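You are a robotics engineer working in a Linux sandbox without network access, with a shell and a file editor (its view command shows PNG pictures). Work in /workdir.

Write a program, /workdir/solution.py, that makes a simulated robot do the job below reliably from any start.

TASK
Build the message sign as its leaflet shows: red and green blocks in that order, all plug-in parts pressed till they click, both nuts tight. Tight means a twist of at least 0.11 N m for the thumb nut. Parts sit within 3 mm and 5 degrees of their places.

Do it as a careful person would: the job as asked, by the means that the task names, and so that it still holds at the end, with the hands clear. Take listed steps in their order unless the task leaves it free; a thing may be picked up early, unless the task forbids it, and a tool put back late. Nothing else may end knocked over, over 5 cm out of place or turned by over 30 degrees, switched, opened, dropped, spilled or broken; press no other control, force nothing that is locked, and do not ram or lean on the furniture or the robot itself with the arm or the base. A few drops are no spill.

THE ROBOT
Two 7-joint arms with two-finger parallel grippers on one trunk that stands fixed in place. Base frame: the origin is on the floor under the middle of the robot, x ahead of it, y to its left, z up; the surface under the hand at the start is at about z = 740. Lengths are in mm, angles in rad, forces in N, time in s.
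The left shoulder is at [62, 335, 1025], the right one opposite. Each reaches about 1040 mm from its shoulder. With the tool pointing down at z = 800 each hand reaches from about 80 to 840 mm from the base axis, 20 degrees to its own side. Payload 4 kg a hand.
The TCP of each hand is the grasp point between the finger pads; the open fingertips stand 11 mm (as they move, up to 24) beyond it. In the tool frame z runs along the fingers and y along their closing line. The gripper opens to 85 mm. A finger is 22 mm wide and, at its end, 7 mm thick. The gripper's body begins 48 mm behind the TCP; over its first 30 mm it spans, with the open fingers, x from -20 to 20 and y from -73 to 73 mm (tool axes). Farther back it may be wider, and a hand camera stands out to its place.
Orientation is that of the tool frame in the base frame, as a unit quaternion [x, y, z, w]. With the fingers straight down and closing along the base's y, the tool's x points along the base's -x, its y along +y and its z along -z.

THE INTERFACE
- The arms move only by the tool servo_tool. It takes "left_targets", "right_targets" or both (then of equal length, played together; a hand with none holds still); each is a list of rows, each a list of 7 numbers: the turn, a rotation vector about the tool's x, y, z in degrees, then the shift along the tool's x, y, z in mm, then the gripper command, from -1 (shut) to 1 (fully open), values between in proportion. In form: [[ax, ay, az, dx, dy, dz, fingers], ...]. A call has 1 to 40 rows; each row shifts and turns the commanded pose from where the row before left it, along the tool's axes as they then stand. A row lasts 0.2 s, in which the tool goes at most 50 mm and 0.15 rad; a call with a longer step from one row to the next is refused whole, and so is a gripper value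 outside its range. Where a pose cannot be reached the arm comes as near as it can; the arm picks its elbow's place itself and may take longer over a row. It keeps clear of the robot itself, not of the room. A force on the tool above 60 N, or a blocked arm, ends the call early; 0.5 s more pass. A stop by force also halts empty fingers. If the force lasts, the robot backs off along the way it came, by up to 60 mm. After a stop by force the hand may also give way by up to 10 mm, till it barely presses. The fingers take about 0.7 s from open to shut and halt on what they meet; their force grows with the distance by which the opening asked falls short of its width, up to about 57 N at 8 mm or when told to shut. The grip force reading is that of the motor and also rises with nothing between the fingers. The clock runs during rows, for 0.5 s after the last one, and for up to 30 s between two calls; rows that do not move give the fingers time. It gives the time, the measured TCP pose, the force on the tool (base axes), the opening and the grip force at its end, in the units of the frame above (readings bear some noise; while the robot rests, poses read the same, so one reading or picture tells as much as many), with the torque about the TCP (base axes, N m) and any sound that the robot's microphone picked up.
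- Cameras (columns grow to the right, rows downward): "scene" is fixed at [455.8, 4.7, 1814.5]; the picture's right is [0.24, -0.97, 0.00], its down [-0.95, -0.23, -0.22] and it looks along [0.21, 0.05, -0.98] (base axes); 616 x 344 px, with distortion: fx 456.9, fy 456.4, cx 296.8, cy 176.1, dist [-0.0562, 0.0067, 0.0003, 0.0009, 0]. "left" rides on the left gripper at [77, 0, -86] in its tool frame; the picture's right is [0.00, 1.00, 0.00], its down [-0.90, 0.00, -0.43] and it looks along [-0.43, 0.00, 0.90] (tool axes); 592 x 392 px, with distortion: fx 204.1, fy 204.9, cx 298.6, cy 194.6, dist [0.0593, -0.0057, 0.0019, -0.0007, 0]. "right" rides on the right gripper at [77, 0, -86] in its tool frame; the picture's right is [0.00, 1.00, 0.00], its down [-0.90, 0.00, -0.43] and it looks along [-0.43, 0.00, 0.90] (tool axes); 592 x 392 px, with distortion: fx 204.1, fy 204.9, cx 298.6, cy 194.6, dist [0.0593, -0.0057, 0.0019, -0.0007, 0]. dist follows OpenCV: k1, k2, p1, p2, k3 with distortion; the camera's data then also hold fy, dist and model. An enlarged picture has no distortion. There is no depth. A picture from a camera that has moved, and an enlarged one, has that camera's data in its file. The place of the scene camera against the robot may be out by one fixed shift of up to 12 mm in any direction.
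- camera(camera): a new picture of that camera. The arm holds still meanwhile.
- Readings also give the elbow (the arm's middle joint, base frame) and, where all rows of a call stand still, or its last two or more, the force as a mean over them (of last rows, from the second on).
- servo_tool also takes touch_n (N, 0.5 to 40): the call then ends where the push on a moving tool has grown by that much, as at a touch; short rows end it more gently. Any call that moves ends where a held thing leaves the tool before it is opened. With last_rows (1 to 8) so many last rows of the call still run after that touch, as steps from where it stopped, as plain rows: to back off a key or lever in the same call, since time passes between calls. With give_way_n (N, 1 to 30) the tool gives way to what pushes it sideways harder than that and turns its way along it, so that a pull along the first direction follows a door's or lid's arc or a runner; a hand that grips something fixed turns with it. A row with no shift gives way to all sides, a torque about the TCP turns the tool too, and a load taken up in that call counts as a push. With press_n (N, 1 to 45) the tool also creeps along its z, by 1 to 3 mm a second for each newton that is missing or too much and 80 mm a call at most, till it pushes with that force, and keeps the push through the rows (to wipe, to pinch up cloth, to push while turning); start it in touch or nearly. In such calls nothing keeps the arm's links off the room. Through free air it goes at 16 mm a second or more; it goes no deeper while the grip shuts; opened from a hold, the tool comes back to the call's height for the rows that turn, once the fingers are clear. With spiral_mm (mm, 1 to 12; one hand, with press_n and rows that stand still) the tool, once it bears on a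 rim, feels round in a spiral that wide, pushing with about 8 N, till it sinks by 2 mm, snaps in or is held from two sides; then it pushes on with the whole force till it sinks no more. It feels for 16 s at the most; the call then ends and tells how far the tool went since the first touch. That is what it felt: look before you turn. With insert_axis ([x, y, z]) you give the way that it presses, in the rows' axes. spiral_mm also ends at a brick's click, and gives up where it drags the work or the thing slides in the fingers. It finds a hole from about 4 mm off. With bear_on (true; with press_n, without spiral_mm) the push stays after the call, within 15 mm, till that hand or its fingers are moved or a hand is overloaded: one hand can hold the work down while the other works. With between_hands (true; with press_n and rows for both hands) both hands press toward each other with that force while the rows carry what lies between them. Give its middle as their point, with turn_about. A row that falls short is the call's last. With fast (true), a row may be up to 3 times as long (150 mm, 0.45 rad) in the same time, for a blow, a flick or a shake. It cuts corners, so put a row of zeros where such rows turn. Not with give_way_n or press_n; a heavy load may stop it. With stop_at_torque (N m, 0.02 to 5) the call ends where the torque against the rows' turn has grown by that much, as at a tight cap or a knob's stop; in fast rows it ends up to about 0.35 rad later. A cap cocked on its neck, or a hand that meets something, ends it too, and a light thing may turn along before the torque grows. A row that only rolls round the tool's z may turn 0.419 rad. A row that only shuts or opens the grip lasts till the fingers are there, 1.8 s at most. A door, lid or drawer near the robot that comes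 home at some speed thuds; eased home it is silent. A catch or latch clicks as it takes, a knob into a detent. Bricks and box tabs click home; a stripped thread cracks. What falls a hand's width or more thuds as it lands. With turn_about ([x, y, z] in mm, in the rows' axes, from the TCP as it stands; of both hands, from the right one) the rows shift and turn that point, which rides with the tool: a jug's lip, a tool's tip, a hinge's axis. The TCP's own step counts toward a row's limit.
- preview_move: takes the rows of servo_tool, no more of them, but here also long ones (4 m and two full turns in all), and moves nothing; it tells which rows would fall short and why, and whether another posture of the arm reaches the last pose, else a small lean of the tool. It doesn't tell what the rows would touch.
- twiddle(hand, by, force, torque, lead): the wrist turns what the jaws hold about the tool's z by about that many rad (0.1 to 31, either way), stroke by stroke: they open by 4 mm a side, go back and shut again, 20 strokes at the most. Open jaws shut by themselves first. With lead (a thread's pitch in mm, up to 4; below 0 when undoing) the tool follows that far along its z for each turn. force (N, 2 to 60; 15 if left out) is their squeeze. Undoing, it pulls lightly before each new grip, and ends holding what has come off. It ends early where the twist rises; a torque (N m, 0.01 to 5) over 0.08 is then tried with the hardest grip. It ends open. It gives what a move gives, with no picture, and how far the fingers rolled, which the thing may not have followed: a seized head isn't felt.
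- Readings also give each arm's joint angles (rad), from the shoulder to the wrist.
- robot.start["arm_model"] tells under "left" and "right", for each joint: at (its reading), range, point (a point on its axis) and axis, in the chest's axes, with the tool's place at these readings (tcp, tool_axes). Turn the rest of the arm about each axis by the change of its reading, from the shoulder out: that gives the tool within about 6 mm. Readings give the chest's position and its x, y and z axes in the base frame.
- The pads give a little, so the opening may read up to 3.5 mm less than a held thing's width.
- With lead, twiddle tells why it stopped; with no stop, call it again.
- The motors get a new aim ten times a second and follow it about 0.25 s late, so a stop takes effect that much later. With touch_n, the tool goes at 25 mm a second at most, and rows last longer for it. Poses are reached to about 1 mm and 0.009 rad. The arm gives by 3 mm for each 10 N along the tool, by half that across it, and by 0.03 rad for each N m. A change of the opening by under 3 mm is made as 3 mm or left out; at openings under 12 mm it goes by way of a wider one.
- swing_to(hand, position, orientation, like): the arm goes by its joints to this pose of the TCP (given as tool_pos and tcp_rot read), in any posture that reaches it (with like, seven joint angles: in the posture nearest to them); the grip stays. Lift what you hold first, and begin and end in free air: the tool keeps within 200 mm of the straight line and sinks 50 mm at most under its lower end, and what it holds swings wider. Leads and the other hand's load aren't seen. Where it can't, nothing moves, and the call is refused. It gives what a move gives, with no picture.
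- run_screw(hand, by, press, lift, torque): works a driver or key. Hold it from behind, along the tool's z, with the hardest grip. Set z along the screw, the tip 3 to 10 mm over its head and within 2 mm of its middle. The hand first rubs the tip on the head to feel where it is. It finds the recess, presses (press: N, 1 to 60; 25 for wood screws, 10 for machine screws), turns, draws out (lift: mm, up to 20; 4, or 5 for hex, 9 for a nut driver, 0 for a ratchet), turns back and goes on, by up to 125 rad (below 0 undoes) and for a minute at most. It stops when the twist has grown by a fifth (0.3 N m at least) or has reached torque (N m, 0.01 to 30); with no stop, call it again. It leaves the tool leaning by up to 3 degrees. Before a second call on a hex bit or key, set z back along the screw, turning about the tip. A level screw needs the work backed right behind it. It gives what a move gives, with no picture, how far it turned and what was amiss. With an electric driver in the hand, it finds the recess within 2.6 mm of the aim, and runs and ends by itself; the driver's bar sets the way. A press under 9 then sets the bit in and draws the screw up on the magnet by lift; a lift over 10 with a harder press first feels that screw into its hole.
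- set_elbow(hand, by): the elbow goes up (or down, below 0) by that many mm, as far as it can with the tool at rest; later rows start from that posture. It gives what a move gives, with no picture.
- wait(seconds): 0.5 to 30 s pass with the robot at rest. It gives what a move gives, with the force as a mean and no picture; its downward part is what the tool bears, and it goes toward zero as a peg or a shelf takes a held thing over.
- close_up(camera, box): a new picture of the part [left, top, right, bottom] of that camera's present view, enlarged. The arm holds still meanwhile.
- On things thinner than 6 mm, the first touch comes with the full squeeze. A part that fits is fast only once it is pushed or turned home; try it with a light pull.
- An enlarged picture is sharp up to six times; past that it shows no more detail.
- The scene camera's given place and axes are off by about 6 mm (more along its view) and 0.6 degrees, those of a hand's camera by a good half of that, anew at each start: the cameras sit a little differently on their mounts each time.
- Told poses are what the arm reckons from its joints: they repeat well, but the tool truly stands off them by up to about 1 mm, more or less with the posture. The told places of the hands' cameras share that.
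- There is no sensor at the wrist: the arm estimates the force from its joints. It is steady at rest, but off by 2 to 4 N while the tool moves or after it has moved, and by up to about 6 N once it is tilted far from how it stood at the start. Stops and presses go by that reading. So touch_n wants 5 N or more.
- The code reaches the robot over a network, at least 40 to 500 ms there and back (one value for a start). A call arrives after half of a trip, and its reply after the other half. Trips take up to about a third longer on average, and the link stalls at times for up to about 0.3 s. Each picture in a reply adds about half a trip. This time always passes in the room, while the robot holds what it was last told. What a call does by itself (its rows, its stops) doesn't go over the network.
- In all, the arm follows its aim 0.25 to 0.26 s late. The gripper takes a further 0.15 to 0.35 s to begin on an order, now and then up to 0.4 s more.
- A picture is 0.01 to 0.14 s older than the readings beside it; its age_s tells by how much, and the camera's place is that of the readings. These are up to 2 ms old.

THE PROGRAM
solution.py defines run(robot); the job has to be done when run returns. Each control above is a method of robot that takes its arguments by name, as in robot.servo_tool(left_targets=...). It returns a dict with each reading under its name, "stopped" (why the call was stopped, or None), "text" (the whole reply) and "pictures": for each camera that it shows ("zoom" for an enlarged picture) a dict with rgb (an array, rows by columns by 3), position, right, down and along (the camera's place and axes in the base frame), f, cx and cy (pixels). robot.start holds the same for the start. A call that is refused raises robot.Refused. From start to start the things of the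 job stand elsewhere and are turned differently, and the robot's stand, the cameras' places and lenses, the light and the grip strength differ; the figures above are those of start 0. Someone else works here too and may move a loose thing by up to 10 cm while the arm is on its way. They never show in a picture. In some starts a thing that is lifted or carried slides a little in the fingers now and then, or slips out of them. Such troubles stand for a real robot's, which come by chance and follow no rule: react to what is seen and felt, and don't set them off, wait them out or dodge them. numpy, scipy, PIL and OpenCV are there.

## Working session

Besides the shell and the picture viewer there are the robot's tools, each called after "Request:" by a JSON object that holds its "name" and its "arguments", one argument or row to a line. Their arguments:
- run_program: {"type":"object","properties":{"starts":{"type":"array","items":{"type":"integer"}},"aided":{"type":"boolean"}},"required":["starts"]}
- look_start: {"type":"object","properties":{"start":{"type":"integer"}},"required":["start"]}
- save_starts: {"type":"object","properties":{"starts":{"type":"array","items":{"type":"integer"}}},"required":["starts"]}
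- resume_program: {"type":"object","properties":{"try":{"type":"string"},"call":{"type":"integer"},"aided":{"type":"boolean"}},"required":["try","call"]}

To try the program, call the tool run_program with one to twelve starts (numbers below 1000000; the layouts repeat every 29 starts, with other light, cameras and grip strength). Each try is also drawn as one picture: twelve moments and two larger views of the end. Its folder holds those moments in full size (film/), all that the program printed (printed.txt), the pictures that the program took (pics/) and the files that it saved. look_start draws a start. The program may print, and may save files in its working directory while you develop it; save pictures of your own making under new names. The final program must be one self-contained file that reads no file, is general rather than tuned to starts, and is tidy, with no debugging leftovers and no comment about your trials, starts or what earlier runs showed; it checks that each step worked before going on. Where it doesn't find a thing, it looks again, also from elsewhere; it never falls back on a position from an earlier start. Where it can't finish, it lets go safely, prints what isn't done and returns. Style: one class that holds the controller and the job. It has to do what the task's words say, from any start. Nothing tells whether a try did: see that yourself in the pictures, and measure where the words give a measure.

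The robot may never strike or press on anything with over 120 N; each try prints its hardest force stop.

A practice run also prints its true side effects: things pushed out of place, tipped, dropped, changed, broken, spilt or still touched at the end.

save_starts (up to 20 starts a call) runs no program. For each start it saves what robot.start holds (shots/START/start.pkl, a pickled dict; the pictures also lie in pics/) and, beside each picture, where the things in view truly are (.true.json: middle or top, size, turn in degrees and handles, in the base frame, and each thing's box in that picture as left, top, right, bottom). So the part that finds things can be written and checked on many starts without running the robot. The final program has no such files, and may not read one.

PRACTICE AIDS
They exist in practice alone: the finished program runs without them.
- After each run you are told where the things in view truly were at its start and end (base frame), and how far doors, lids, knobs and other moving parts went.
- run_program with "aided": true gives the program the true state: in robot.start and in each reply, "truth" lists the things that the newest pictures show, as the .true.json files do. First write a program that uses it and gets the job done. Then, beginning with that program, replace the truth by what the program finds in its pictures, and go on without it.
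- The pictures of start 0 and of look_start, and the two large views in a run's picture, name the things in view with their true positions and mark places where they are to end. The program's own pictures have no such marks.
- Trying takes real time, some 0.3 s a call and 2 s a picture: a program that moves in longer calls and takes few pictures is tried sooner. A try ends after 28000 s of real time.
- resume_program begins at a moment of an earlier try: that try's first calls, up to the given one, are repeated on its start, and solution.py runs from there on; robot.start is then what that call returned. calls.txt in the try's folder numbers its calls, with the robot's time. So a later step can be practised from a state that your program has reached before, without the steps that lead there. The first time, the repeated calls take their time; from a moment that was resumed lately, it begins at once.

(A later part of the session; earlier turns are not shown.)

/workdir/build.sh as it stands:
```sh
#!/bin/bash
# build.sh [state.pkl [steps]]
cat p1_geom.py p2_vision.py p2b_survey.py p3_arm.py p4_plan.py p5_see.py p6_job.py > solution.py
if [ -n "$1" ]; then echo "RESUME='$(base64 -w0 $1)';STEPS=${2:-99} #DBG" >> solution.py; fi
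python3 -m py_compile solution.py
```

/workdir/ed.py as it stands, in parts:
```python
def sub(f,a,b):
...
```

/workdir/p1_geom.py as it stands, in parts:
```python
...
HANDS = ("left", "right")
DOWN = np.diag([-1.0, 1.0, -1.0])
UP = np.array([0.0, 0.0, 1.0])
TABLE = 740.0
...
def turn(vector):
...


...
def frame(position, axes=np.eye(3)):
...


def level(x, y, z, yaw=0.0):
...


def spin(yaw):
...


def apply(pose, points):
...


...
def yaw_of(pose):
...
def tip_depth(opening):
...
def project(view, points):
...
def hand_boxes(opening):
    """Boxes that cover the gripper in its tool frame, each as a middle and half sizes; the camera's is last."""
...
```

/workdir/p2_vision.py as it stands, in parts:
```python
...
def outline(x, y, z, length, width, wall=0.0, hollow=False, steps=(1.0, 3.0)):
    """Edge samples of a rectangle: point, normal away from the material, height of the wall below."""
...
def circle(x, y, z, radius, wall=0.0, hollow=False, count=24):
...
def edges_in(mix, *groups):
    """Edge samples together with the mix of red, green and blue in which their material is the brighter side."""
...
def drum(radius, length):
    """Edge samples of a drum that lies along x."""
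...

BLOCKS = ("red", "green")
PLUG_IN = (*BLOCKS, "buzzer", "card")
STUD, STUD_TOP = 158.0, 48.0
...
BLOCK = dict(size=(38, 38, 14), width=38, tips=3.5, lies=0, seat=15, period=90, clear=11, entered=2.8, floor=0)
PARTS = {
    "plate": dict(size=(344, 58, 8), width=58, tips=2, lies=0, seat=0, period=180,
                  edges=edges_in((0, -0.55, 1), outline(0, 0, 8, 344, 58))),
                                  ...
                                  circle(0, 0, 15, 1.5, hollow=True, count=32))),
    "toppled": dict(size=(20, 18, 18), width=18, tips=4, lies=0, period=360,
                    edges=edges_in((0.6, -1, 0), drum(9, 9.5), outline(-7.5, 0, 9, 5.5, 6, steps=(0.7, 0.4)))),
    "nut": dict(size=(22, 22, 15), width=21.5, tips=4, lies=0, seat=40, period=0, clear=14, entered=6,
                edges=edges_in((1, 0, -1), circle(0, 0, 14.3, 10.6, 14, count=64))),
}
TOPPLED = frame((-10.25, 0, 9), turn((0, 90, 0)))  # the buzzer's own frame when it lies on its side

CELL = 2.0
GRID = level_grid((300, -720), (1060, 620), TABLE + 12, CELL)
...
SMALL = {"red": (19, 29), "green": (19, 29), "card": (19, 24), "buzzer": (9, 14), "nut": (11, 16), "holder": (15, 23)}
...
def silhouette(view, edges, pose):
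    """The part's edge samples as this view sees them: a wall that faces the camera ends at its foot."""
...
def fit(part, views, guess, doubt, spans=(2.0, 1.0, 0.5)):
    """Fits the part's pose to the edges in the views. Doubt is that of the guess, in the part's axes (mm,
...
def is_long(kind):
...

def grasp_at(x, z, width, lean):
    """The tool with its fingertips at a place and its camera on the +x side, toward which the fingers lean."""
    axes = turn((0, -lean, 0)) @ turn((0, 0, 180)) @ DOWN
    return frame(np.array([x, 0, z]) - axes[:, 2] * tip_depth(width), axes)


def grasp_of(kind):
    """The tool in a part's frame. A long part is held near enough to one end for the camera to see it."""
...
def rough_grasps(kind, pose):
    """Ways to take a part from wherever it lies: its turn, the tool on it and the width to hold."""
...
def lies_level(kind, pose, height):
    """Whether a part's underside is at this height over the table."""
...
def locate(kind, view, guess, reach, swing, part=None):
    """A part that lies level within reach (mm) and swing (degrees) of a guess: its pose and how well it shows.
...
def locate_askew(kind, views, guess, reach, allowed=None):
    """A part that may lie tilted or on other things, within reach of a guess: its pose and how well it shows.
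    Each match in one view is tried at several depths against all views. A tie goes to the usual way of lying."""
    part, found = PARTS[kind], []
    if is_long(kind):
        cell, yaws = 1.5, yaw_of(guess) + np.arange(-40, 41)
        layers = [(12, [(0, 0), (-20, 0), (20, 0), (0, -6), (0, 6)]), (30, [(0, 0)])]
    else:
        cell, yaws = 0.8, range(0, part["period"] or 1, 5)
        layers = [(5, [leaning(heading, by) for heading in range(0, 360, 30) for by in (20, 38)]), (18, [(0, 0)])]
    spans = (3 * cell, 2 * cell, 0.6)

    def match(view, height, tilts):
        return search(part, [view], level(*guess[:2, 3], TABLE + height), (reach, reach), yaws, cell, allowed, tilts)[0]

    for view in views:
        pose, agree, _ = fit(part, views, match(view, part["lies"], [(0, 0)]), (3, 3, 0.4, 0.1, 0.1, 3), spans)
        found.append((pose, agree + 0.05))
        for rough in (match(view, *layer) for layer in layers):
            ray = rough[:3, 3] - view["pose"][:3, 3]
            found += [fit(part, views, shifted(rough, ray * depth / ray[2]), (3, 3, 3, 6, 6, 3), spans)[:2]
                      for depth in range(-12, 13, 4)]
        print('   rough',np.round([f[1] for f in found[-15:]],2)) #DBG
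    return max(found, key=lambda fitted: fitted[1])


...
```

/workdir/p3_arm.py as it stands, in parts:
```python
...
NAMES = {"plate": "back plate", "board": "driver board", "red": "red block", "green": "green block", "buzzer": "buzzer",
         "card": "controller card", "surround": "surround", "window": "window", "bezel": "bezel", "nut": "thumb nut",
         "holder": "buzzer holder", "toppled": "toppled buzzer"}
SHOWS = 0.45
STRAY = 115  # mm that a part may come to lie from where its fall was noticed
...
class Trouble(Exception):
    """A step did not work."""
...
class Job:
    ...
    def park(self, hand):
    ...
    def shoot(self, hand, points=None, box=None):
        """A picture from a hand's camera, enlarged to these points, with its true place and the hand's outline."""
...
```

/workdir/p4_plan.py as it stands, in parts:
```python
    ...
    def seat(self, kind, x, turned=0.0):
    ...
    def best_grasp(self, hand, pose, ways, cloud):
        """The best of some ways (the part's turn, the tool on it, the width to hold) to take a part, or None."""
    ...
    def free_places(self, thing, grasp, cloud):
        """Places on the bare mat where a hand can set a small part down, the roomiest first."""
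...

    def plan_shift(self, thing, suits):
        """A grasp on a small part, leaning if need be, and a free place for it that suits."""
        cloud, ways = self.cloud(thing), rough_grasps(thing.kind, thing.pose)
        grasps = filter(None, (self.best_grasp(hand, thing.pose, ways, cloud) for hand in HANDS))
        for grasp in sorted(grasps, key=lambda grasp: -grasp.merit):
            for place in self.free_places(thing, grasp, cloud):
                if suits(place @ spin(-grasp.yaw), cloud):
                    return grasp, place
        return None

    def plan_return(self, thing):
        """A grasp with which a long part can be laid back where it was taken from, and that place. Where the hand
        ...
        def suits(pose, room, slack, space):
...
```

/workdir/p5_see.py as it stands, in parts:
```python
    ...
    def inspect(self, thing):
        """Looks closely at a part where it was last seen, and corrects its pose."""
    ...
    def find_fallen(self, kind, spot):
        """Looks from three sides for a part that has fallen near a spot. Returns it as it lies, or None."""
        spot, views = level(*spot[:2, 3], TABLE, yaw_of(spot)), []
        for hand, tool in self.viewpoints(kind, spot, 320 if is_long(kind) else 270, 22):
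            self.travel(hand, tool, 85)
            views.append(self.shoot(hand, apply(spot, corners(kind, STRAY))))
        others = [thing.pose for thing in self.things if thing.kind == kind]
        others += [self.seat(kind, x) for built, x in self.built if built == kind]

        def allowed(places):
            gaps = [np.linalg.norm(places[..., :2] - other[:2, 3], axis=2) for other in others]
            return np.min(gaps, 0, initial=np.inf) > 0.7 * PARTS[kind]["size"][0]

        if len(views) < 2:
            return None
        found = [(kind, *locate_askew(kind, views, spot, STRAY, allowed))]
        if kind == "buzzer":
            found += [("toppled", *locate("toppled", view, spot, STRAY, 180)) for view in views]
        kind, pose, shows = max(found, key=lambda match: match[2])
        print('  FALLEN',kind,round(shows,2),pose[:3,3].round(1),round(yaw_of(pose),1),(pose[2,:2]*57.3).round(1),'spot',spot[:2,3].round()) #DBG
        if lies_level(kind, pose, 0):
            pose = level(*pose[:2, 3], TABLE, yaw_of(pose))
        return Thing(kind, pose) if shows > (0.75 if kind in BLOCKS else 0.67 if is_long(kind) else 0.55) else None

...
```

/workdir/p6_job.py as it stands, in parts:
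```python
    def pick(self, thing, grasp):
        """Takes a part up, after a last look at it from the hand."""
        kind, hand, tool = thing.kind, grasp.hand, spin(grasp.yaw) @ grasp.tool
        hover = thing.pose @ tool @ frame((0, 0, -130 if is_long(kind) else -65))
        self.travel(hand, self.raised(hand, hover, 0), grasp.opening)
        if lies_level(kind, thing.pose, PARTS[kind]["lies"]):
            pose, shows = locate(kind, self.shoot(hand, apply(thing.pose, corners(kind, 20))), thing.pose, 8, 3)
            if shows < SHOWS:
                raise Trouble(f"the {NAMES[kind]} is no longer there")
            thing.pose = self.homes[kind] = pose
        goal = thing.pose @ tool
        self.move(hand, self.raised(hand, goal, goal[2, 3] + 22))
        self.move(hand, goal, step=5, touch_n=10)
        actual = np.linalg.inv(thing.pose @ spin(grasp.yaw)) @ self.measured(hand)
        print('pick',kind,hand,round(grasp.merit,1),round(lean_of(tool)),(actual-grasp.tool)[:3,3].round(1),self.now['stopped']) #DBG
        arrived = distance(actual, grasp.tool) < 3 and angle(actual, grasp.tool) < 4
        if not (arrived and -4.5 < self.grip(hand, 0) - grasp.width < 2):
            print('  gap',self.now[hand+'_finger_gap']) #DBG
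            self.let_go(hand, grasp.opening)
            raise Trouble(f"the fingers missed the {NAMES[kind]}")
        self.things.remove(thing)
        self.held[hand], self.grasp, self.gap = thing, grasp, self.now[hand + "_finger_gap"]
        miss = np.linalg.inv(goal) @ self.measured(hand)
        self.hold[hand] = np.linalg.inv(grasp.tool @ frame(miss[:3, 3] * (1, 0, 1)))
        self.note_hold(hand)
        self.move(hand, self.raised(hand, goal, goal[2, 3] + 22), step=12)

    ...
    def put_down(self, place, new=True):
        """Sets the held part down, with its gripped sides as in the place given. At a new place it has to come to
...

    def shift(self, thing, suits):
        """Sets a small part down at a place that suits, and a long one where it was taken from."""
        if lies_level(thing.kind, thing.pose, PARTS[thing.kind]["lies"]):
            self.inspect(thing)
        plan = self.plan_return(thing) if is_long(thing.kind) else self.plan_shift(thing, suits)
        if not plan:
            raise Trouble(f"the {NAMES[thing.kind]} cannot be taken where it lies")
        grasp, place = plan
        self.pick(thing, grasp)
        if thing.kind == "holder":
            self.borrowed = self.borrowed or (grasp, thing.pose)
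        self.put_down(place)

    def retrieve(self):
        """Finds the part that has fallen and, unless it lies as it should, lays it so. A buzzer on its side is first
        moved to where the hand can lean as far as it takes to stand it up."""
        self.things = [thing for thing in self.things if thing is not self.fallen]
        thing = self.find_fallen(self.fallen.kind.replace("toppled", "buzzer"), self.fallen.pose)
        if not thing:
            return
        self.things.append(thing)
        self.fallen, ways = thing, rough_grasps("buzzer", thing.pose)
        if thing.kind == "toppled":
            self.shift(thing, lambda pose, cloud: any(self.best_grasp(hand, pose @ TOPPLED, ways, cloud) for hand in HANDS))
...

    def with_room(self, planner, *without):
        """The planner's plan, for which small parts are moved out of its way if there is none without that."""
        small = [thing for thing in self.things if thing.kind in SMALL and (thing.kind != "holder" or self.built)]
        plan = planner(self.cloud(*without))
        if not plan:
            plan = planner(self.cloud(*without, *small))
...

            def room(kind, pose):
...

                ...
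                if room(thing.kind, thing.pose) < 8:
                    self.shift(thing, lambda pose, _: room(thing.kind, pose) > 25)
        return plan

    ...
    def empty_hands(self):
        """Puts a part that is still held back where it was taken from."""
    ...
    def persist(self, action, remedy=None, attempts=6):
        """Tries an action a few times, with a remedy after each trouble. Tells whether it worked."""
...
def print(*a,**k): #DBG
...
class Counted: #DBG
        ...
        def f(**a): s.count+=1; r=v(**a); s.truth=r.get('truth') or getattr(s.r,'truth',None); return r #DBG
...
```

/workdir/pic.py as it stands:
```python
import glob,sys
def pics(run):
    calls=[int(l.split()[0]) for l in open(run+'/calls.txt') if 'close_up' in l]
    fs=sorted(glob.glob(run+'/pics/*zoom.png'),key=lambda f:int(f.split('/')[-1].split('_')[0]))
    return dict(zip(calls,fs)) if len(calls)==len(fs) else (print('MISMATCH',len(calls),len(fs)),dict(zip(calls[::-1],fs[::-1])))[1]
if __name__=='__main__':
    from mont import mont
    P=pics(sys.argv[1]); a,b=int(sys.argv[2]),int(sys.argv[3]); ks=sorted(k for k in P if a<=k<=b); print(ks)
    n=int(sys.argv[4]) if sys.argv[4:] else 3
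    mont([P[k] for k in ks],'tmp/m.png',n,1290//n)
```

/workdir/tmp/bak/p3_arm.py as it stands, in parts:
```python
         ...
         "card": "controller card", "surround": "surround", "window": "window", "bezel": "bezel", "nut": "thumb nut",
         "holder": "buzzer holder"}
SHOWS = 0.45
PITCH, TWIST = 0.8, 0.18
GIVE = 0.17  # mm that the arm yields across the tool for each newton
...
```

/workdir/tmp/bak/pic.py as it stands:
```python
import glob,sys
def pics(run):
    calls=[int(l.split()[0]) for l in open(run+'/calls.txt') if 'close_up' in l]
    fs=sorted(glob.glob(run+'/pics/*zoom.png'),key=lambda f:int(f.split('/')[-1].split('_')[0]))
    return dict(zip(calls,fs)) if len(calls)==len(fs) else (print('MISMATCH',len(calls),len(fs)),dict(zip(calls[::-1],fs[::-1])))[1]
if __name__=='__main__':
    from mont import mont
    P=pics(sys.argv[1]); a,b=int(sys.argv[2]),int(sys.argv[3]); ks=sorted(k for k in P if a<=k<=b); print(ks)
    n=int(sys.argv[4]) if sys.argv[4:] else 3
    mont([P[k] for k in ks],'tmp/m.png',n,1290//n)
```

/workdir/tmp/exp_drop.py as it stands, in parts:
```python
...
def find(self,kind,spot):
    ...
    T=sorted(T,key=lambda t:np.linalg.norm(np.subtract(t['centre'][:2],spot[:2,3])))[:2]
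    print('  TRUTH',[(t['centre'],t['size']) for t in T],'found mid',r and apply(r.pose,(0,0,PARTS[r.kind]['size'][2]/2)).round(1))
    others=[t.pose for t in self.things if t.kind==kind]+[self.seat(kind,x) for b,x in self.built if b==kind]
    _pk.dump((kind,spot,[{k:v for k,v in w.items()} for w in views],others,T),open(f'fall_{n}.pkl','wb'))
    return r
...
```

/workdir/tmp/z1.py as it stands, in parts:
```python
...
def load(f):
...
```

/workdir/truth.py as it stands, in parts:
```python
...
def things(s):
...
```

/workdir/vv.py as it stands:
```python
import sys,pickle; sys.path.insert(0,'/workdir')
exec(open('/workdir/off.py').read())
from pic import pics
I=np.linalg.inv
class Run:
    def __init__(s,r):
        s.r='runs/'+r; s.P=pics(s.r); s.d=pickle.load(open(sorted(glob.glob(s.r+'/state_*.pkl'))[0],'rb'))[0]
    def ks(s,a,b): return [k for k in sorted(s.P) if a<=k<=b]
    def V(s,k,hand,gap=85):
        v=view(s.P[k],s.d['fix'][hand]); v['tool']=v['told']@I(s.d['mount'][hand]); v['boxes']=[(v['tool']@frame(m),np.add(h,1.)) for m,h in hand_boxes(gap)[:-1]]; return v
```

View /workdir/tmp/m.png

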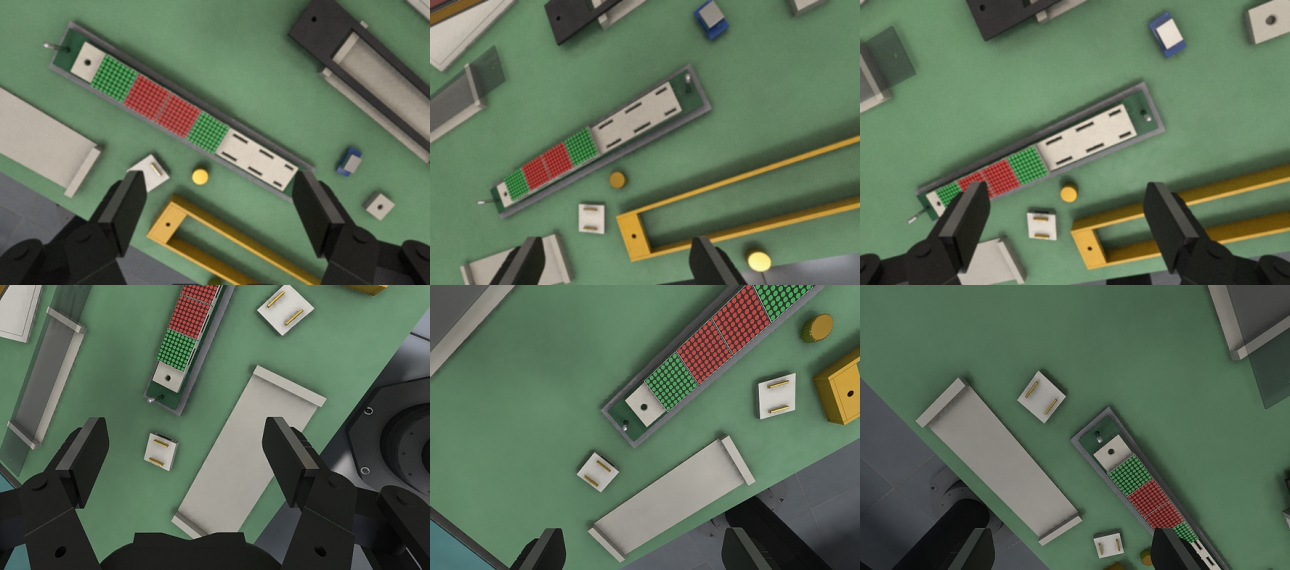

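```bash
cd /workdir && mkdir -p tmp/bak2 && cp p*.py tmp/bak2/ && cat > tmp/e1.py <<'EOF'
from ed import sub
# grasp_at moves up
old='''def grasp_at(x, z, width, lean):
    """The tool with its fingertips at a place and its camera on the +x side, toward which the fingers lean."""
    axes = turn((0, -lean, 0)) @ turn((0, 0, 180)) @ DOWN
    return frame(np.array([x, 0, z]) - axes[:, 2] * tip_depth(width), axes)


'''
sub('p2_vision.py',old,'')
sub('p2_vision.py','''BLOCKS = ("red", "green")
''',old+'''def tipping(size, period, edges, turns, tips, lean, pivot, by):
    """A part that lies the wrong way up. Taken at one of some turns, with the fingertips at a place and the camera
    leaning low, it is tipped by so many degrees onto a pivot, from which it settles on its next side."""
    tool = grasp_at(*tips, size[1], -lean)
    return dict(size=size, width=size[1], tips=3, lies=0, period=period, edges=edges,
                ways=[(yaw, tool, size[1]) for yaw in turns],
                tipped=frame((0, 0, 0), turn((0, -by, 0))) @ frame((-pivot[0], 0, -pivot[1])))


BLOCKS = ("red", "green")
''')
sub('p2_vision.py','''    "toppled": dict(size=(20, 18, 18), width=18, tips=4, lies=0, period=360,
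                    edges=edges_in((0.6, -1, 0), drum(9, 9.5), outline(-7.5, 0, 9, 5.5, 6, steps=(0.7, 0.4)))),
''','')
sub('p2_vision.py','''}
TOPPLED = frame((-10.25, 0, 9), turn((0, 90, 0)))  # the buzzer's own frame when it lies on its side
''','''    "overturned red": OVERTURNED_BLOCK,
    "overturned green": OVERTURNED_BLOCK,
    "overturned card": tipping((38, 20, 14), 180, edges_in((-0.5, -0.5, 1), outline(0, 0, 9, 38, 20, 1.6, steps=(1, 1))),
                               (0, 180), (-5, 9), 45, (-19, 9), 108),
    "overturned buzzer": tipping((18, 18, 15), 0, edges_in((0, -1, 0), circle(0, 0, 9.5, 8.95, 9.5, count=48)),
                                 range(0, 360, 30), (-2, 6.3), 30, (-9, 0), 72),
    "toppled buzzer": tipping((20, 18, 18), 360,
                              edges_in((0.6, -1, 0), drum(9, 9.5), outline(-7.5, 0, 9, 5.5, 6, steps=(0.7, 0.4))),
                              [0], (-1, 9), 40, (-10.25, 0), 90),
    "overturned nut": tipping((22, 21.5, 15), 0,
                              edges_in((1, 0, -1), circle(0, 0, 14.3, 10.6, 14, count=48),
                                       circle(0, 0, 15, 2.7, hollow=True, count=48)),
                              range(0, 360, 30), (-2, 7), 30, (-11, 0), 72),
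    "toppled nut": tipping((15, 21.5, 22), 180, edges_in((1, 0, -1), drum(10.7, 15)), [0], (0, 9), 30, (-7.5, 0), 72),
}
''')
sub('p2_vision.py','''PARTS = {
''','''OVERTURNED_BLOCK = tipping((38, 38, 14), 90, edges_in((0.5, 0, 0.5), outline(0, 0, 9, 38, 38, 9, steps=(1, 1))),
                           range(0, 360, 90), (-5, 9), 45, (-19, 9), 108)
PARTS = {
''')
sub('p3_arm.py','''         "holder": "buzzer holder", "toppled": "toppled buzzer"}
''','''         "holder": "buzzer holder"}
NAMES.update({posture: NAMES[posture.split()[-1]] for posture in PARTS if " " in posture})
''')
sub('p4_plan.py','''    def plan_shift(self, thing, suits):
        """A grasp on a small part, leaning if need be, and a free place for it that suits."""
        cloud, ways = self.cloud(thing), rough_grasps(thing.kind, thing.pose)
        grasps = filter(None, (self.best_grasp(hand, thing.pose, ways, cloud) for hand in HANDS))
        for grasp in sorted(grasps, key=lambda grasp: -grasp.merit):
            for place in self.free_places(thing, grasp, cloud):
                if suits(place @ spin(-grasp.yaw), cloud):
                    return grasp, place
        return None
''','''    def grasps(self, pose, ways, cloud):
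        """Each hand's best way to take a part, the better one first."""
        found = filter(None, (self.best_grasp(hand, pose, ways, cloud) for hand in HANDS))
        return sorted(found, key=lambda grasp: -grasp.merit)

    def plan_access(self, thing, cloud):
        """A grasp on a small part, and the space that it needs."""
        for grasp in self.grasps(thing.pose, rough_grasps(thing.kind, thing.pose), cloud):
            return grasp, [(thing.pose @ spin(grasp.yaw) @ grasp.tool, hand_boxes(grasp.opening))]
        return None

    def plan_shift(self, thing, ways, suits=None, tipped=np.eye(4)):
        """A grasp on a small part and a free place that suits, where it can be set down, tipped if so given."""
        cloud = self.cloud(thing)
        for grasp in self.grasps(thing.pose, ways, cloud):
            for place in self.free_places(thing, grasp._replace(tool=tipped @ grasp.tool), cloud):
                if not suits or suits(place @ spin(-grasp.yaw), cloud):
                    return grasp, place
        return None
''')
sub('p6_job.py','''    def shift(self, thing, suits):
        """Sets a small part down at a place that suits, and a long one where it was taken from."""
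        if lies_level(thing.kind, thing.pose, PARTS[thing.kind]["lies"]):
            self.inspect(thing)
        plan = self.plan_return(thing) if is_long(thing.kind) else self.plan_shift(thing, suits)
        if not plan:
''','''    def shift(self, thing, suits=None, make_room=True):
        """Sets a small part down at a place that suits, and a long one where it was taken from."""
        if make_room and not is_long(thing.kind):
            self.with_room(lambda cloud: self.plan_access(thing, cloud), thing)
        if lies_level(thing.kind, thing.pose, PARTS[thing.kind]["lies"]):
            self.inspect(thing)
        if is_long(thing.kind):
            plan = self.plan_return(thing)
        else:
            plan = self.plan_shift(thing, rough_grasps(thing.kind, thing.pose), suits)
        if not plan:
''')
s=open('p6_job.py').read()
a=s.index('    def retrieve(self):'); b=s.index('    def with_room(')
s=s[:a]+'''    def tip(self, thing):
        """Turns a part that lies the wrong way up onto its next side. If the hand cannot lean far enough where the
        part lies, it is moved first."""
        ways, tipped = PARTS[thing.kind]["ways"], PARTS[thing.kind]["tipped"]
        if not (lies_level(thing.kind, thing.pose, 0) and self.plan_shift(thing, ways, tipped=tipped)):
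            self.shift(thing, lambda pose, cloud: any(grasp.merit > 3 for grasp in self.grasps(pose, ways, cloud)))
        self.inspect(thing)
        plan = self.plan_shift(thing, ways, tipped=tipped)
        if not plan:
            raise Trouble(f"there is no room to turn the {NAMES[thing.kind]} over")
        grasp, place = plan
        self.pick(thing, grasp)
        self.put_down(place @ tipped)
        thing.pose = place

    def retrieve(self):
        """Finds the part that has fallen and lays it as it should lie: level, and the right way up."""
        for _ in range(5):
            self.things = [thing for thing in self.things if thing is not self.fallen]
            thing = self.find_fallen(self.fallen.kind.split()[-1], self.fallen.pose)
            if not thing:
                return
            self.things.append(thing)
            self.fallen = thing
            if "tipped" not in PARTS[thing.kind]:
                if not lies_level(thing.kind, thing.pose, PARTS[thing.kind]["lies"]):
                    self.shift(thing)
                return
            self.tip(thing)

'''+s[b:]
open('p6_job.py','w').write(s)
sub('p6_job.py','''        small = [thing for thing in self.things if thing.kind in SMALL and (thing.kind != "holder" or self.built)]
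''','''        small = [thing for thing in self.things
                 if thing.kind in SMALL and thing not in without and (thing.kind != "holder" or self.built)]
''')
sub('p6_job.py','''self.shift(thing, lambda pose, _: room(thing.kind, pose) > 25)''','''self.shift(thing, lambda pose, _: room(thing.kind, pose) > 25, make_room=False)''')
sub('p6_job.py','''        if lies_level(kind, thing.pose, PARTS[kind]["lies"]):
            pose, shows = locate(''','''        camera_low = hover[2, 0] < -0.3
        if lies_level(kind, thing.pose, PARTS[kind]["lies"]) and not camera_low:
            pose, shows = locate(''')
sub('p5_see.py','''        found = [(kind, *locate_askew(kind, views, spot, STRAY, allowed))]
        if kind == "buzzer":
            found += [("toppled", *locate("toppled", view, spot, STRAY, 180)) for view in views]
''','''        found = [(posture, *locate_askew(posture, views, spot, STRAY, allowed))
                 for posture in PARTS if posture.split()[-1] == kind]
        print('  postures',[(k,round(a,2),p[:3,3].round().tolist()) for k,p,a in found]) #DBG
''')
sub('p2_vision.py','''        cell, yaws = 0.8, range(0, part["period"] or 1, 5)
''','''        cell, pace = 0.8, max(5, part["period"] / 30)
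        yaws = yaw_of(guess) + np.arange(-part["period"] / 2, part["period"] / 2 + 0.1, pace)
''')
sub('p2_vision.py','''        print('   rough',np.round([f[1] for f in found[-15:]],2)) #DBG
    return max(found, key=lambda fitted: fitted[1])''','''    middle = np.array(part["size"]) * UP / 2
    return max(found, key=lambda fitted: fitted[1] - (apply(fitted[0], middle)[2] < TABLE + middle[2] - 2.5))''')
EOF
python3 tmp/e1.py 2>&1 || PYTHONPATH=. python3 tmp/e1.py; ./build.sh; cat px; cat > tmp/g1.py <<'EOF'
from vv import *
R=Run('069_start131')
for ks,hands,spot in (((327,329,331),None,(660,-91)),((366,368,370),None,(635,122))):
    best=None
    views=[]
    for k in ks:
        # hand: the one whose calls moved; try both
        views.append(R.V(k,'right' if k<340 else 'left'))
    for kind in ('red','overturned red'):
        t=time.time(); pose,ag=locate_askew(kind,views,level(*spot,TABLE),115); print(kind,round(ag,2),pose[:3,3],yaw_of(pose),pose[2,:2]*57.3,round(time.time()-t,1))
kind,spot,views,others,T=pickle.load(open('runs/054_start116/fall_197.pkl','rb'))
for k in (kind,'overturned '+kind):
    pose,ag=locate_askew(k,views,level(*spot[:2,3],TABLE),115); print(k,round(ag,2),pose[:3,3],yaw_of(pose),pose[2,:2]*57.3,[t['centre'] for t in T])
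EOF
./px tmp/g1.py
```

```text
#!/bin/bash
cd /workdir; PYTHONPATH=/workdir:$PYTHONPATH python3 "$@"
red 1.0 [682.79 -18.33 754.71] 5.343794140832929 [0.56 0.29] 8.4
overturned red 0.73 [595.96 -31.88 744.77] -19.03123446946422 [ -0.65 -15.49] 7.7
red 1.0 [679.02  19.84 755.18] 5.400229251834174 [ 0.13 -0.08] 8.3
overturned red 0.92 [640.31 185.22 739.88] 13.701293752976023 [-0. -0.] 7.7
green 0.13 [621.86 134.87 739.98] 5.292806641250632 [-0. -0.] [[656.0, 251.0, 755.0], [603.0, -322.0, 747.0]]
overturned green 0.92 [653.22 251.75 748.48] -28.220981896742703 [-24.86  -0.23] [[656.0, 251.0, 755.0], [603.0, -322.0, 747.0]]
```

```bash
cd /workdir && cat > tmp/exp_tip.py <<'EOF'

import pickle as _pk
_find=Job.find_fallen
def find(self,kind,spot):
    n=self.robot.count; views=[]; shoot=self.shoot
    def keep(*a,**k): v=shoot(*a,**k); views.append(v); return v
    self.shoot=keep
    try: r=_find(self,kind,spot)
    finally: del self.shoot
    T=self.robot.truth; T=T.get('things',T) if isinstance(T,dict) else T
    w={'card':'controller','nut':'thumb'}.get(kind,kind); T=[t for t in T or [] if w in t['name'] and 'holder' not in t['name']]
    T=sorted(T,key=lambda t:np.linalg.norm(np.subtract(t['centre'][:2],spot[:2,3])))[:1]
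    print('  TRUTH',n,[(t['centre'],t.get('tilt')) for t in T],'found mid',r and apply(r.pose,(0,0,PARTS[r.kind]['size'][2]/2)).round(1))
    others=[t.pose for t in self.things if t.kind==kind]+[self.seat(kind,x) for b,x in self.built if b==kind]
    _pk.dump((kind,spot,[{k:v for k,v in w.items()} for w in views],others,T),open(f'fall_{n}.pkl','wb'))
    return r
Job.find_fallen=find
def spec(w,turns,tips,lean,pivot,by):
    d=tipping((0,w,0),0,None,turns,tips,lean,pivot,by); return d['ways'],d['tipped']
UPSET={'red':spec(38,range(0,360,90),(-5,12),45,(-19,14),108),'green':spec(38,range(0,360,90),(-5,12),45,(-19,14),108),
 'card':spec(20,(90,270),(-5,9),45,(-19,6.6),104),'nut':spec(21.5,range(0,360,30),(-2,7),30,(-11,0),72),'buzzer':spec(18,range(0,360,30),(-2,9),30,(-9,5.5),80)}
def upset(self,kind):
    ways,tipped=UPSET[kind]
    things=[t for t in self.things if t.kind==kind]
    thing=next((t for t in things if self.plan_shift(t,ways,tipped=tipped)),None)
    if not thing:
        thing=things[0]; self.shift(thing,lambda pose,cloud:any(g.merit>3 for g in self.grasps(pose,ways,cloud)))
    self.inspect(thing); grasp,place=self.plan_shift(thing,ways,tipped=tipped)
    self.pick(thing,grasp); self.put_down(place@tipped); thing.pose=place; self.fallen=thing
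def exp(self):
    for kind in KINDS:
        print('== EXP',kind,self.robot.count)
        if self.persist(lambda:upset(self,kind),self.empty_hands,1):
            self.persist(self.retrieve,self.empty_hands,2)
        self.empty_hands(); self.fallen=None
    for hand in HANDS: self.park(hand)
Job.run=exp
EOF
ls runs/069_start132/*.pkl | head -20 | tr '\n' ' '; grep "== step" runs/069_start132/log.txt | head -3
```

```text
runs/069_start132/state_119.pkl runs/069_start132/state_153.pkl runs/069_start132/state_183.pkl runs/069_start132/state_216.pkl runs/069_start132/state_245.pkl runs/069_start132/state_301.pkl runs/069_start132/state_326.pkl runs/069_start132/state_350.pkl runs/069_start132/state_374.pkl runs/069_start132/state_403.pkl runs/069_start132/state_428.pkl runs/069_start132/state_456.pkl runs/069_start132/state_62.pkl runs/069_start132/state_64.pkl runs/069_start132/state_90.pkl == step plate 0 t 165 call 62
== step board 0 t 186 call 64
== step green 96 t 236 call 90
```

```bash
cd /workdir && ./build.sh runs/069_start132/state_64.pkl && cat tmp/exp_tip.py >> solution.py && echo "KINDS=['red','green','card','buzzer','nut']" >> solution.py
```

```text
(no output)
```

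Request:
{"name": "resume_program", "arguments": {
  "try": "069_start132",
  "call": 64,
  "aided": true
}}

```text
start 132: the program crashed; ended at 902 s after 244 calls; force stops 0; side effects: none; picture: runs/070_start132/film.png
truly, at the start (base frame, mm): sign back plate middle [618.0, -91.0, 764.0], turned -86.0 degrees; driver board middle [454.0, 112.0, 758.0], turned -92.0 degrees; sign surround middle [467.0, -272.0, 752.0], turned -88.0 degrees; sign window middle [721.0, 109.0, 755.0], turned -93.0 degrees; sign bezel middle [762.0, -254.0, 756.0], turned -86.0 degrees; green dot matrix block middle [618.0, 224.0, 747.0], turned 169.0 degrees; red dot matrix block middle [560.0, 155.0, 747.0], turned -44.0 degrees; red dot matrix block middle [565.0, -510.0, 747.0], turned 51.0 degrees; green dot matrix block middle [740.0, -475.0, 747.0], turned 121.0 degrees; red dot matrix block middle [570.0, 309.0, 747.0], turned -63.0 degrees; red dot matrix block middle [634.0, 128.0, 747.0], turned -84.0 degrees; controller card middle [666.0, -489.0, 747.0], turned 12.0 degrees; buzzer middle [552.0, -334.0, 748.0], turned -7.0 degrees; thumb nut middle [547.0, -289.0, 747.0], turned 50.0 degrees; thumb nut middle [578.0, -407.0, 747.0], turned 101.0 degrees; parts rest middle [454.0, 112.0, 747.0], turned -92.0 degrees
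truly, at the end (base frame, mm): sign back plate middle [618.0, -91.0, 764.0], turned -86.0 degrees; driver board middle [454.0, 112.0, 758.0], turned -92.0 degrees; sign surround middle [467.0, -272.0, 752.0], turned -88.0 degrees; sign window middle [721.0, 109.0, 755.0], turned -93.0 degrees; sign bezel middle [762.0, -254.0, 756.0], turned -86.0 degrees; green dot matrix block middle [618.0, 224.0, 747.0], turned 169.0 degrees; red dot matrix block middle [554.0, 160.0, 747.0], turned -90.0 degrees; red dot matrix block middle [565.0, -510.0, 747.0], turned 51.0 degrees; green dot matrix block middle [540.0, -53.0, 747.0], turned 90.0 degrees; red dot matrix block middle [570.0, 309.0, 747.0], turned -63.0 degrees; red dot matrix block middle [634.0, 128.0, 747.0], turned -84.0 degrees; controller card middle [541.0, -98.0, 747.0], turned 1.0 degrees; buzzer middle [541.0, 12.0, 748.0], turned -9.0 degrees; thumb nut middle [547.0, -289.0, 747.0], turned 50.0 degrees; thumb nut middle [578.0, -407.0, 747.0], turned 101.0 degrees; parts rest middle [454.0, 112.0, 747.0], turned -92.0 degrees
Trouble: the fingers missed the red block.
SHORT left  [ 9.26 -1.6  -6.13] 4.680935029911968 514 [0.082, 0.077, -0.162, 2.531, 0.106, 0.07, -0.826] [92.1, 333.0, 1443.9] [-0.9, 0.7, 0.9] []
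refused it found no way there; nothing moved
SHORT left  [ 9.27 -1.5  -6.06] 4.658001233491256 514 [0.049, 0.079, -0.194, 2.531, 0.12, 0.07, -0.84] [92.1, 334.1, 1444.0] [-0.4, -0.2, 0.7] []
Trouble: something lies where the green block is to go.
SHORT left  [-10.6   -7.46  -0.32] 11.580719822267087 156 [1.229, 1.347, 1.833, 1.442, 1.527, -1.684, -3.063] [210.0, -53.0, 1112.2] [0.6, 0.7, 0.2] []
Traceback (most recent call last):
  File "solution.py", line 1718, in run
    if RESUME: return resume(robot) #DBG
                      ~~~~~~^^^^^^^
  File "solution.py", line 1724, in resume
    j.mounts=d.get('mounts') or {h:[[m[:3,3],turn_of(m[:3,:3])]]*99 for h,m in j.mount.items()}; j.steps=j.built+left[:STEPS]; j.prepare=lambda: None; j.run() #DBG
                                                                                                                                                       ~~~~~^^
  File "solution.py", line 1758, in exp
    if self.persist(lambda:upset(self,kind),self.empty_hands,1):
       ~~~~~~~~~~~~^^^^^^^^^^^^^^^^^^^^^^^^^^^^^^^^^^^^^^^^^^^^
  File "solution.py", line 1684, in persist
    action()
    ~~~~~~^^
  File "solution.py", line 1758, in <lambda>
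    if self.persist(lambda:upset(self,kind),self.empty_hands,1):
                           ~~~~~^^^^^^^^^^^
  File "solution.py", line 1753, in upset
    self.inspect(thing); grasp,place=self.plan_shift(thing,ways,tipped=tipped)
                         ^^^^^^^^^^^
TypeError: cannot unpack non-iterable NoneType object
```

```bash
cd /workdir && cut -c1-230 runs/070_start132/log.txt
```

```text
== EXP red 0
  locate red 0.83 1.0 [561.5 155.7 740.1] 46.12
  label [0.26 1.  ]
pick red left 6.7 45 [ 0.   0.  -0.3] None
  taken 0.74 [-0.89 -0.14 -0.31] [ 0.19 -0.16  0.32]
  held 0.1 [-0.01 -0.22 -0.09] [ 0.08 -0.23 -0.06] [0.1, 0.0, 0.0, 0.0]
  put red -0.9 0.3
  postures [('red', 0.38, [634.0, 150.0, 738.0]), ('overturned red', 0.73, [460.0, 234.0, 763.0])]
  FALLEN overturned red 0.73 [459.9 233.8 763. ] -91.5 [-0.2 -3.4] spot [552. 132.]
  TRUTH 19 [([552.0, 151.0, 747.0], 180)] found mid [460.3 233.8 770. ]
pick overturned red left 7.4 0 [-0.4  0.2 -0.2] None
  gap 0.0
Trouble: the fingers missed the red block.
SHORT left  [ 9.26 -1.6  -6.13] 4.680935029911968 514 [0.082, 0.077, -0.162, 2.531, 0.106, 0.07, -0.826] [92.1, 333.0, 1443.9] [-0.9, 0.7, 0.9] []
refused it found no way there; nothing moved
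SHORT left  [ 9.27 -1.5  -6.06] 4.658001233491256 514 [0.049, 0.079, -0.194, 2.531, 0.12, 0.07, -0.84] [92.1, 334.1, 1444.0] [-0.4, -0.2, 0.7] []
  postures [('red', 0.37, [565.0, 290.0, 742.0]), ('overturned red', 0.85, [554.0, 152.0, 740.0])]
  FALLEN overturned red 0.85 [553.7 152.1 740.1] -89.7 [ 0. -0.] spot [460. 234.]
  TRUTH 33 [([552.0, 151.0, 747.0], 180)] found mid [553.7 152.1 747. ]
  locate overturned red 0.9 1.0 [553.7 152.  739.9] -89.56
pick overturned red right 6.2 45 [-0.6 -0.8  0.1] None
  taken 0.16 [-0.74 -0.1  -0.02] [-0.02 -0.    0.09]
  held 0.13 [-0.01  0.38 -0.69] [0.06 0.   0.22] [0.13, 0.0, 0.0, 0.0]
  put overturned red -2.7 0.4
  postures [('red', 0.86, [556.0, 160.0, 740.0]), ('overturned red', 0.74, [555.0, 160.0, 747.0])]
  FALLEN red 0.86 [555.7 159.8 739.8] 89.8 [-0. -0.] spot [552. 180.]
  TRUTH 67 [([554.0, 160.0, 747.0], 0)] found mid [555.7 159.8 747. ]
== EXP green 76
  locate green 0.8 1.0 [ 740.2 -473.8  739.8] 30.66
  label [0.25 0.99]
pick green right 4.5 45 [-0.4  0.3  0.5] None
  taken 0.89 [ 0.94  0.26 -0.06] [0.07 0.09 0.02]
  held 0.6 [-0.02  0.07  0.02] [ 0.08 -0.06 -0.03] [0.6, 0.32, 0.14, 0.09]
  put green -1.0 0.3
  postures [('green', 0.14, [464.0, -149.0, 740.0]), ('overturned green', 0.64, [541.0, -88.0, 742.0])]
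  FALLEN overturned green 0.64 [540.8 -87.7 742.4] -89.8 [ 0.3 15.5] spot [ 540. -108.]
  TRUTH 97 [([540.0, -88.0, 747.0], 180)] found mid [538.9 -87.7 749.1]
pick overturned green right 8.7 0 [-0.2 -0.1 -0. ] None
  taken 1.0 [-1.    0.37  0.03] [0.03 0.11 0.13]
  held 0.96 [ 0.06 -0.06  0.14] [ 0.08 -0.06 -0.14] [0.96, 0.96, 0.49, 0.27]
  put overturned green 7.3 0.3
  put overturned green 7.3 0.3
Trouble: something lies where the green block is to go.
  held 0.98 [ 0.08 -0.02  0.04] [-0.1   0.61  0.07] [0.98, 0.42, 0.41, 0.53]
  put overturned green 0.1 0.3
  postures [('green', 0.15, [468.0, -148.0, 740.0]), ('overturned green', 0.79, [541.0, -87.0, 740.0])]
  FALLEN overturned green 0.79 [541.3 -87.  739.7] -90.2 [0. 0.] spot [541. -88.]
  TRUTH 128 [([541.0, -87.0, 747.0], 180)] found mid [541.3 -87.  747. ]
  locate overturned green 0.92 0.99 [541.2 -87.1 739.9] -90.25
pick overturned green left 6.2 45 [-0.1  0.3 -0.1] None
  taken 0.33 [ 1.52  1.04 -0.05] [-0.    0.05  0.17]
  held 0.39 [-0.02 -0.13 -0.9 ] [-0.15  0.24 -0.25] [0.39, 0.11, 0.0, 0.11]
  put overturned green 0.1 0.3
SHORT left  [-10.6   -7.46  -0.32] 11.580719822267087 156 [1.229, 1.347, 1.833, 1.442, 1.527, -1.684, -3.063] [210.0, -53.0, 1112.2] [0.6, 0.7, 0.2] []
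  postures [('green', 0.76, [541.0, -52.0, 740.0]), ('overturned green', 0.54, [451.0, -12.0, 751.0])]
  FALLEN green 0.76 [540.9 -51.8 740.3] -89.8 [ 0. -0.] spot [540. -72.]
  TRUTH 158 [([540.0, -53.0, 747.0], 0)] found mid [540.9 -51.8 747. ]
== EXP card 168
  locate card 0.73 0.95 [ 665.8 -487.8  739.9] 12.43
pick card right 3.0 45 [0.4 0.6 0.1] None
  taken 0.0 [ 0.  0. -0.] [-0.  0.  0.]
  held 0.18 [-5.83  0.01  1.43] [-0.03  0.   -0.  ] [0.0, 0.0, 0.18, 0.0]
  put card -0.7 0.4
  postures [('card', 0.68, [518.0, 13.0, 740.0]), ('overturned card', 1.04, [518.0, 13.0, 740.0])]
  FALLEN overturned card 1.04 [517.8  13.  739.9] 0.2 [ 0. -0.] spot [540.  12.]
  TRUTH 188 [([519.0, 13.0, 747.0], 180)] found mid [517.8  13.  747. ]
  locate overturned card 0.87 1.0 [518.1  13.9 739.9] 0.35
pick overturned card right 6.2 45 [ 0.4  0.  -0.1] None
  taken 0.0 [0. 0. 0.] [0. 0. 0.]
  held 0.61 [ 0.01  0.17 -0.54] [0.17 0.08 0.17] [0.61, 0.0, 0.0, 0.0]
  put overturned card -1.1 0.2
  postures [('card', 0.92, [540.0, -98.0, 739.0]), ('overturned card', 0.76, [542.0, -98.0, 738.0])]
  FALLEN card 0.92 [539.9 -97.5 739. ] -179.5 [-0.4 -0.1] spot [ 540. -120.]
  TRUTH 214 [([541.0, -98.0, 747.0], 0)] found mid [539.9 -97.5 747. ]
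== EXP buzzer 222
  locate buzzer 0.87 0.97 [ 552.1 -333.1  740.1] 0.0
  locate buzzer 0.86 1.0 [ 551.7 -332.5  740.2] 0.0
pick buzzer right 10.0 0 [ 0.2 -0.1  0.2] None
  taken 0.82 [-0.65  0.17  0.01] [ 0.04 -0.12 -0.  ]
  held 1.0 [0.27 0.12 0.07] [ 0.33 -0.64 -0.  ] [1.0, 1.0, 0.29, 0.29]
  put buzzer 0.1 0.3
  locate buzzer 0.87 0.99 [540.2  12.6 740.1] -0.0
```

```bash
cd /workdir && cat > tmp/g2.py <<'EOF'
from vv import *
ims=[]
for a in sys.argv[1:]:
    f,k=a.split(':')
    kind,spot,views,others,T=pickle.load(open(f,'rb'))
    k=k.replace('_',' ')
    pose,ag=locate_askew(k,views,level(*T[0]['centre'][:2],TABLE,yaw_of(spot)),25)
    print(f,k,round(ag,2),pose[:3,3],round(yaw_of(pose),1),pose[2,:2]*57.3,T[0]['centre'],[round(fit(PARTS[k],[v],pose,(.3,.3,.1,.01,.01,.01),(1.,))[1],2) for v in views])
    for v in views:
        c=project(v,np.array(T[0]['centre'])); r=int(40*v['f']/np.linalg.norm(v['pose'][:3,3]-T[0]['centre'])); S=215/r
        im=cv2.warpAffine(np.ascontiguousarray(v['rgb']),np.array([[S,0,215-S*c[0]],[0,S,215-S*c[1]]]),(430,430),flags=cv2.INTER_CUBIC)
        l,n=silhouette(v,PARTS[k]['edges'],pose)
        for p in (project(v,apply(pose,l))-c)*S+215: cv2.circle(im,(int(p[0]),int(p[1])),1,(255,0,255),-1)
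        ims.append(im[65:365])
    ims+= [ims[0]*0]*(-len(ims)%3)
cv2.imwrite('tmp/m.png',np.vstack([np.hstack(ims[i:i+3]) for i in range(0,len(ims),3)])[...,::-1])
EOF
ls runs/070_start132/*.pkl; ./px tmp/g2.py runs/070_start132/fall_19.pkl:overturned_red runs/070_start132/fall_97.pkl:overturned_green runs/070_start132/fall_128.pkl:overturned_green
```

```text
runs/070_start132/fall_128.pkl
runs/070_start132/fall_158.pkl
runs/070_start132/fall_188.pkl
runs/070_start132/fall_19.pkl
runs/070_start132/fall_214.pkl
runs/070_start132/fall_33.pkl
runs/070_start132/fall_67.pkl
runs/070_start132/fall_97.pkl
runs/070_start132/fall_19.pkl overturned red 0.69 [554.46 151.52 743.48] -89.1 [ 2.21 16.55] [552.0, 151.0, 747.0] [0.76, 0.69, 0.64]
runs/070_start132/fall_97.pkl overturned green 0.69 [540.83 -88.17 742.66] -89.0 [ 2.83 15.2 ] [540.0, -88.0, 747.0] [0.85, 0.68, 0.55]
runs/070_start132/fall_128.pkl overturned green 0.79 [541.34 -86.99 739.73] -90.2 [0. 0.] [541.0, -87.0, 747.0] [0.74, 0.71, 0.77]
```

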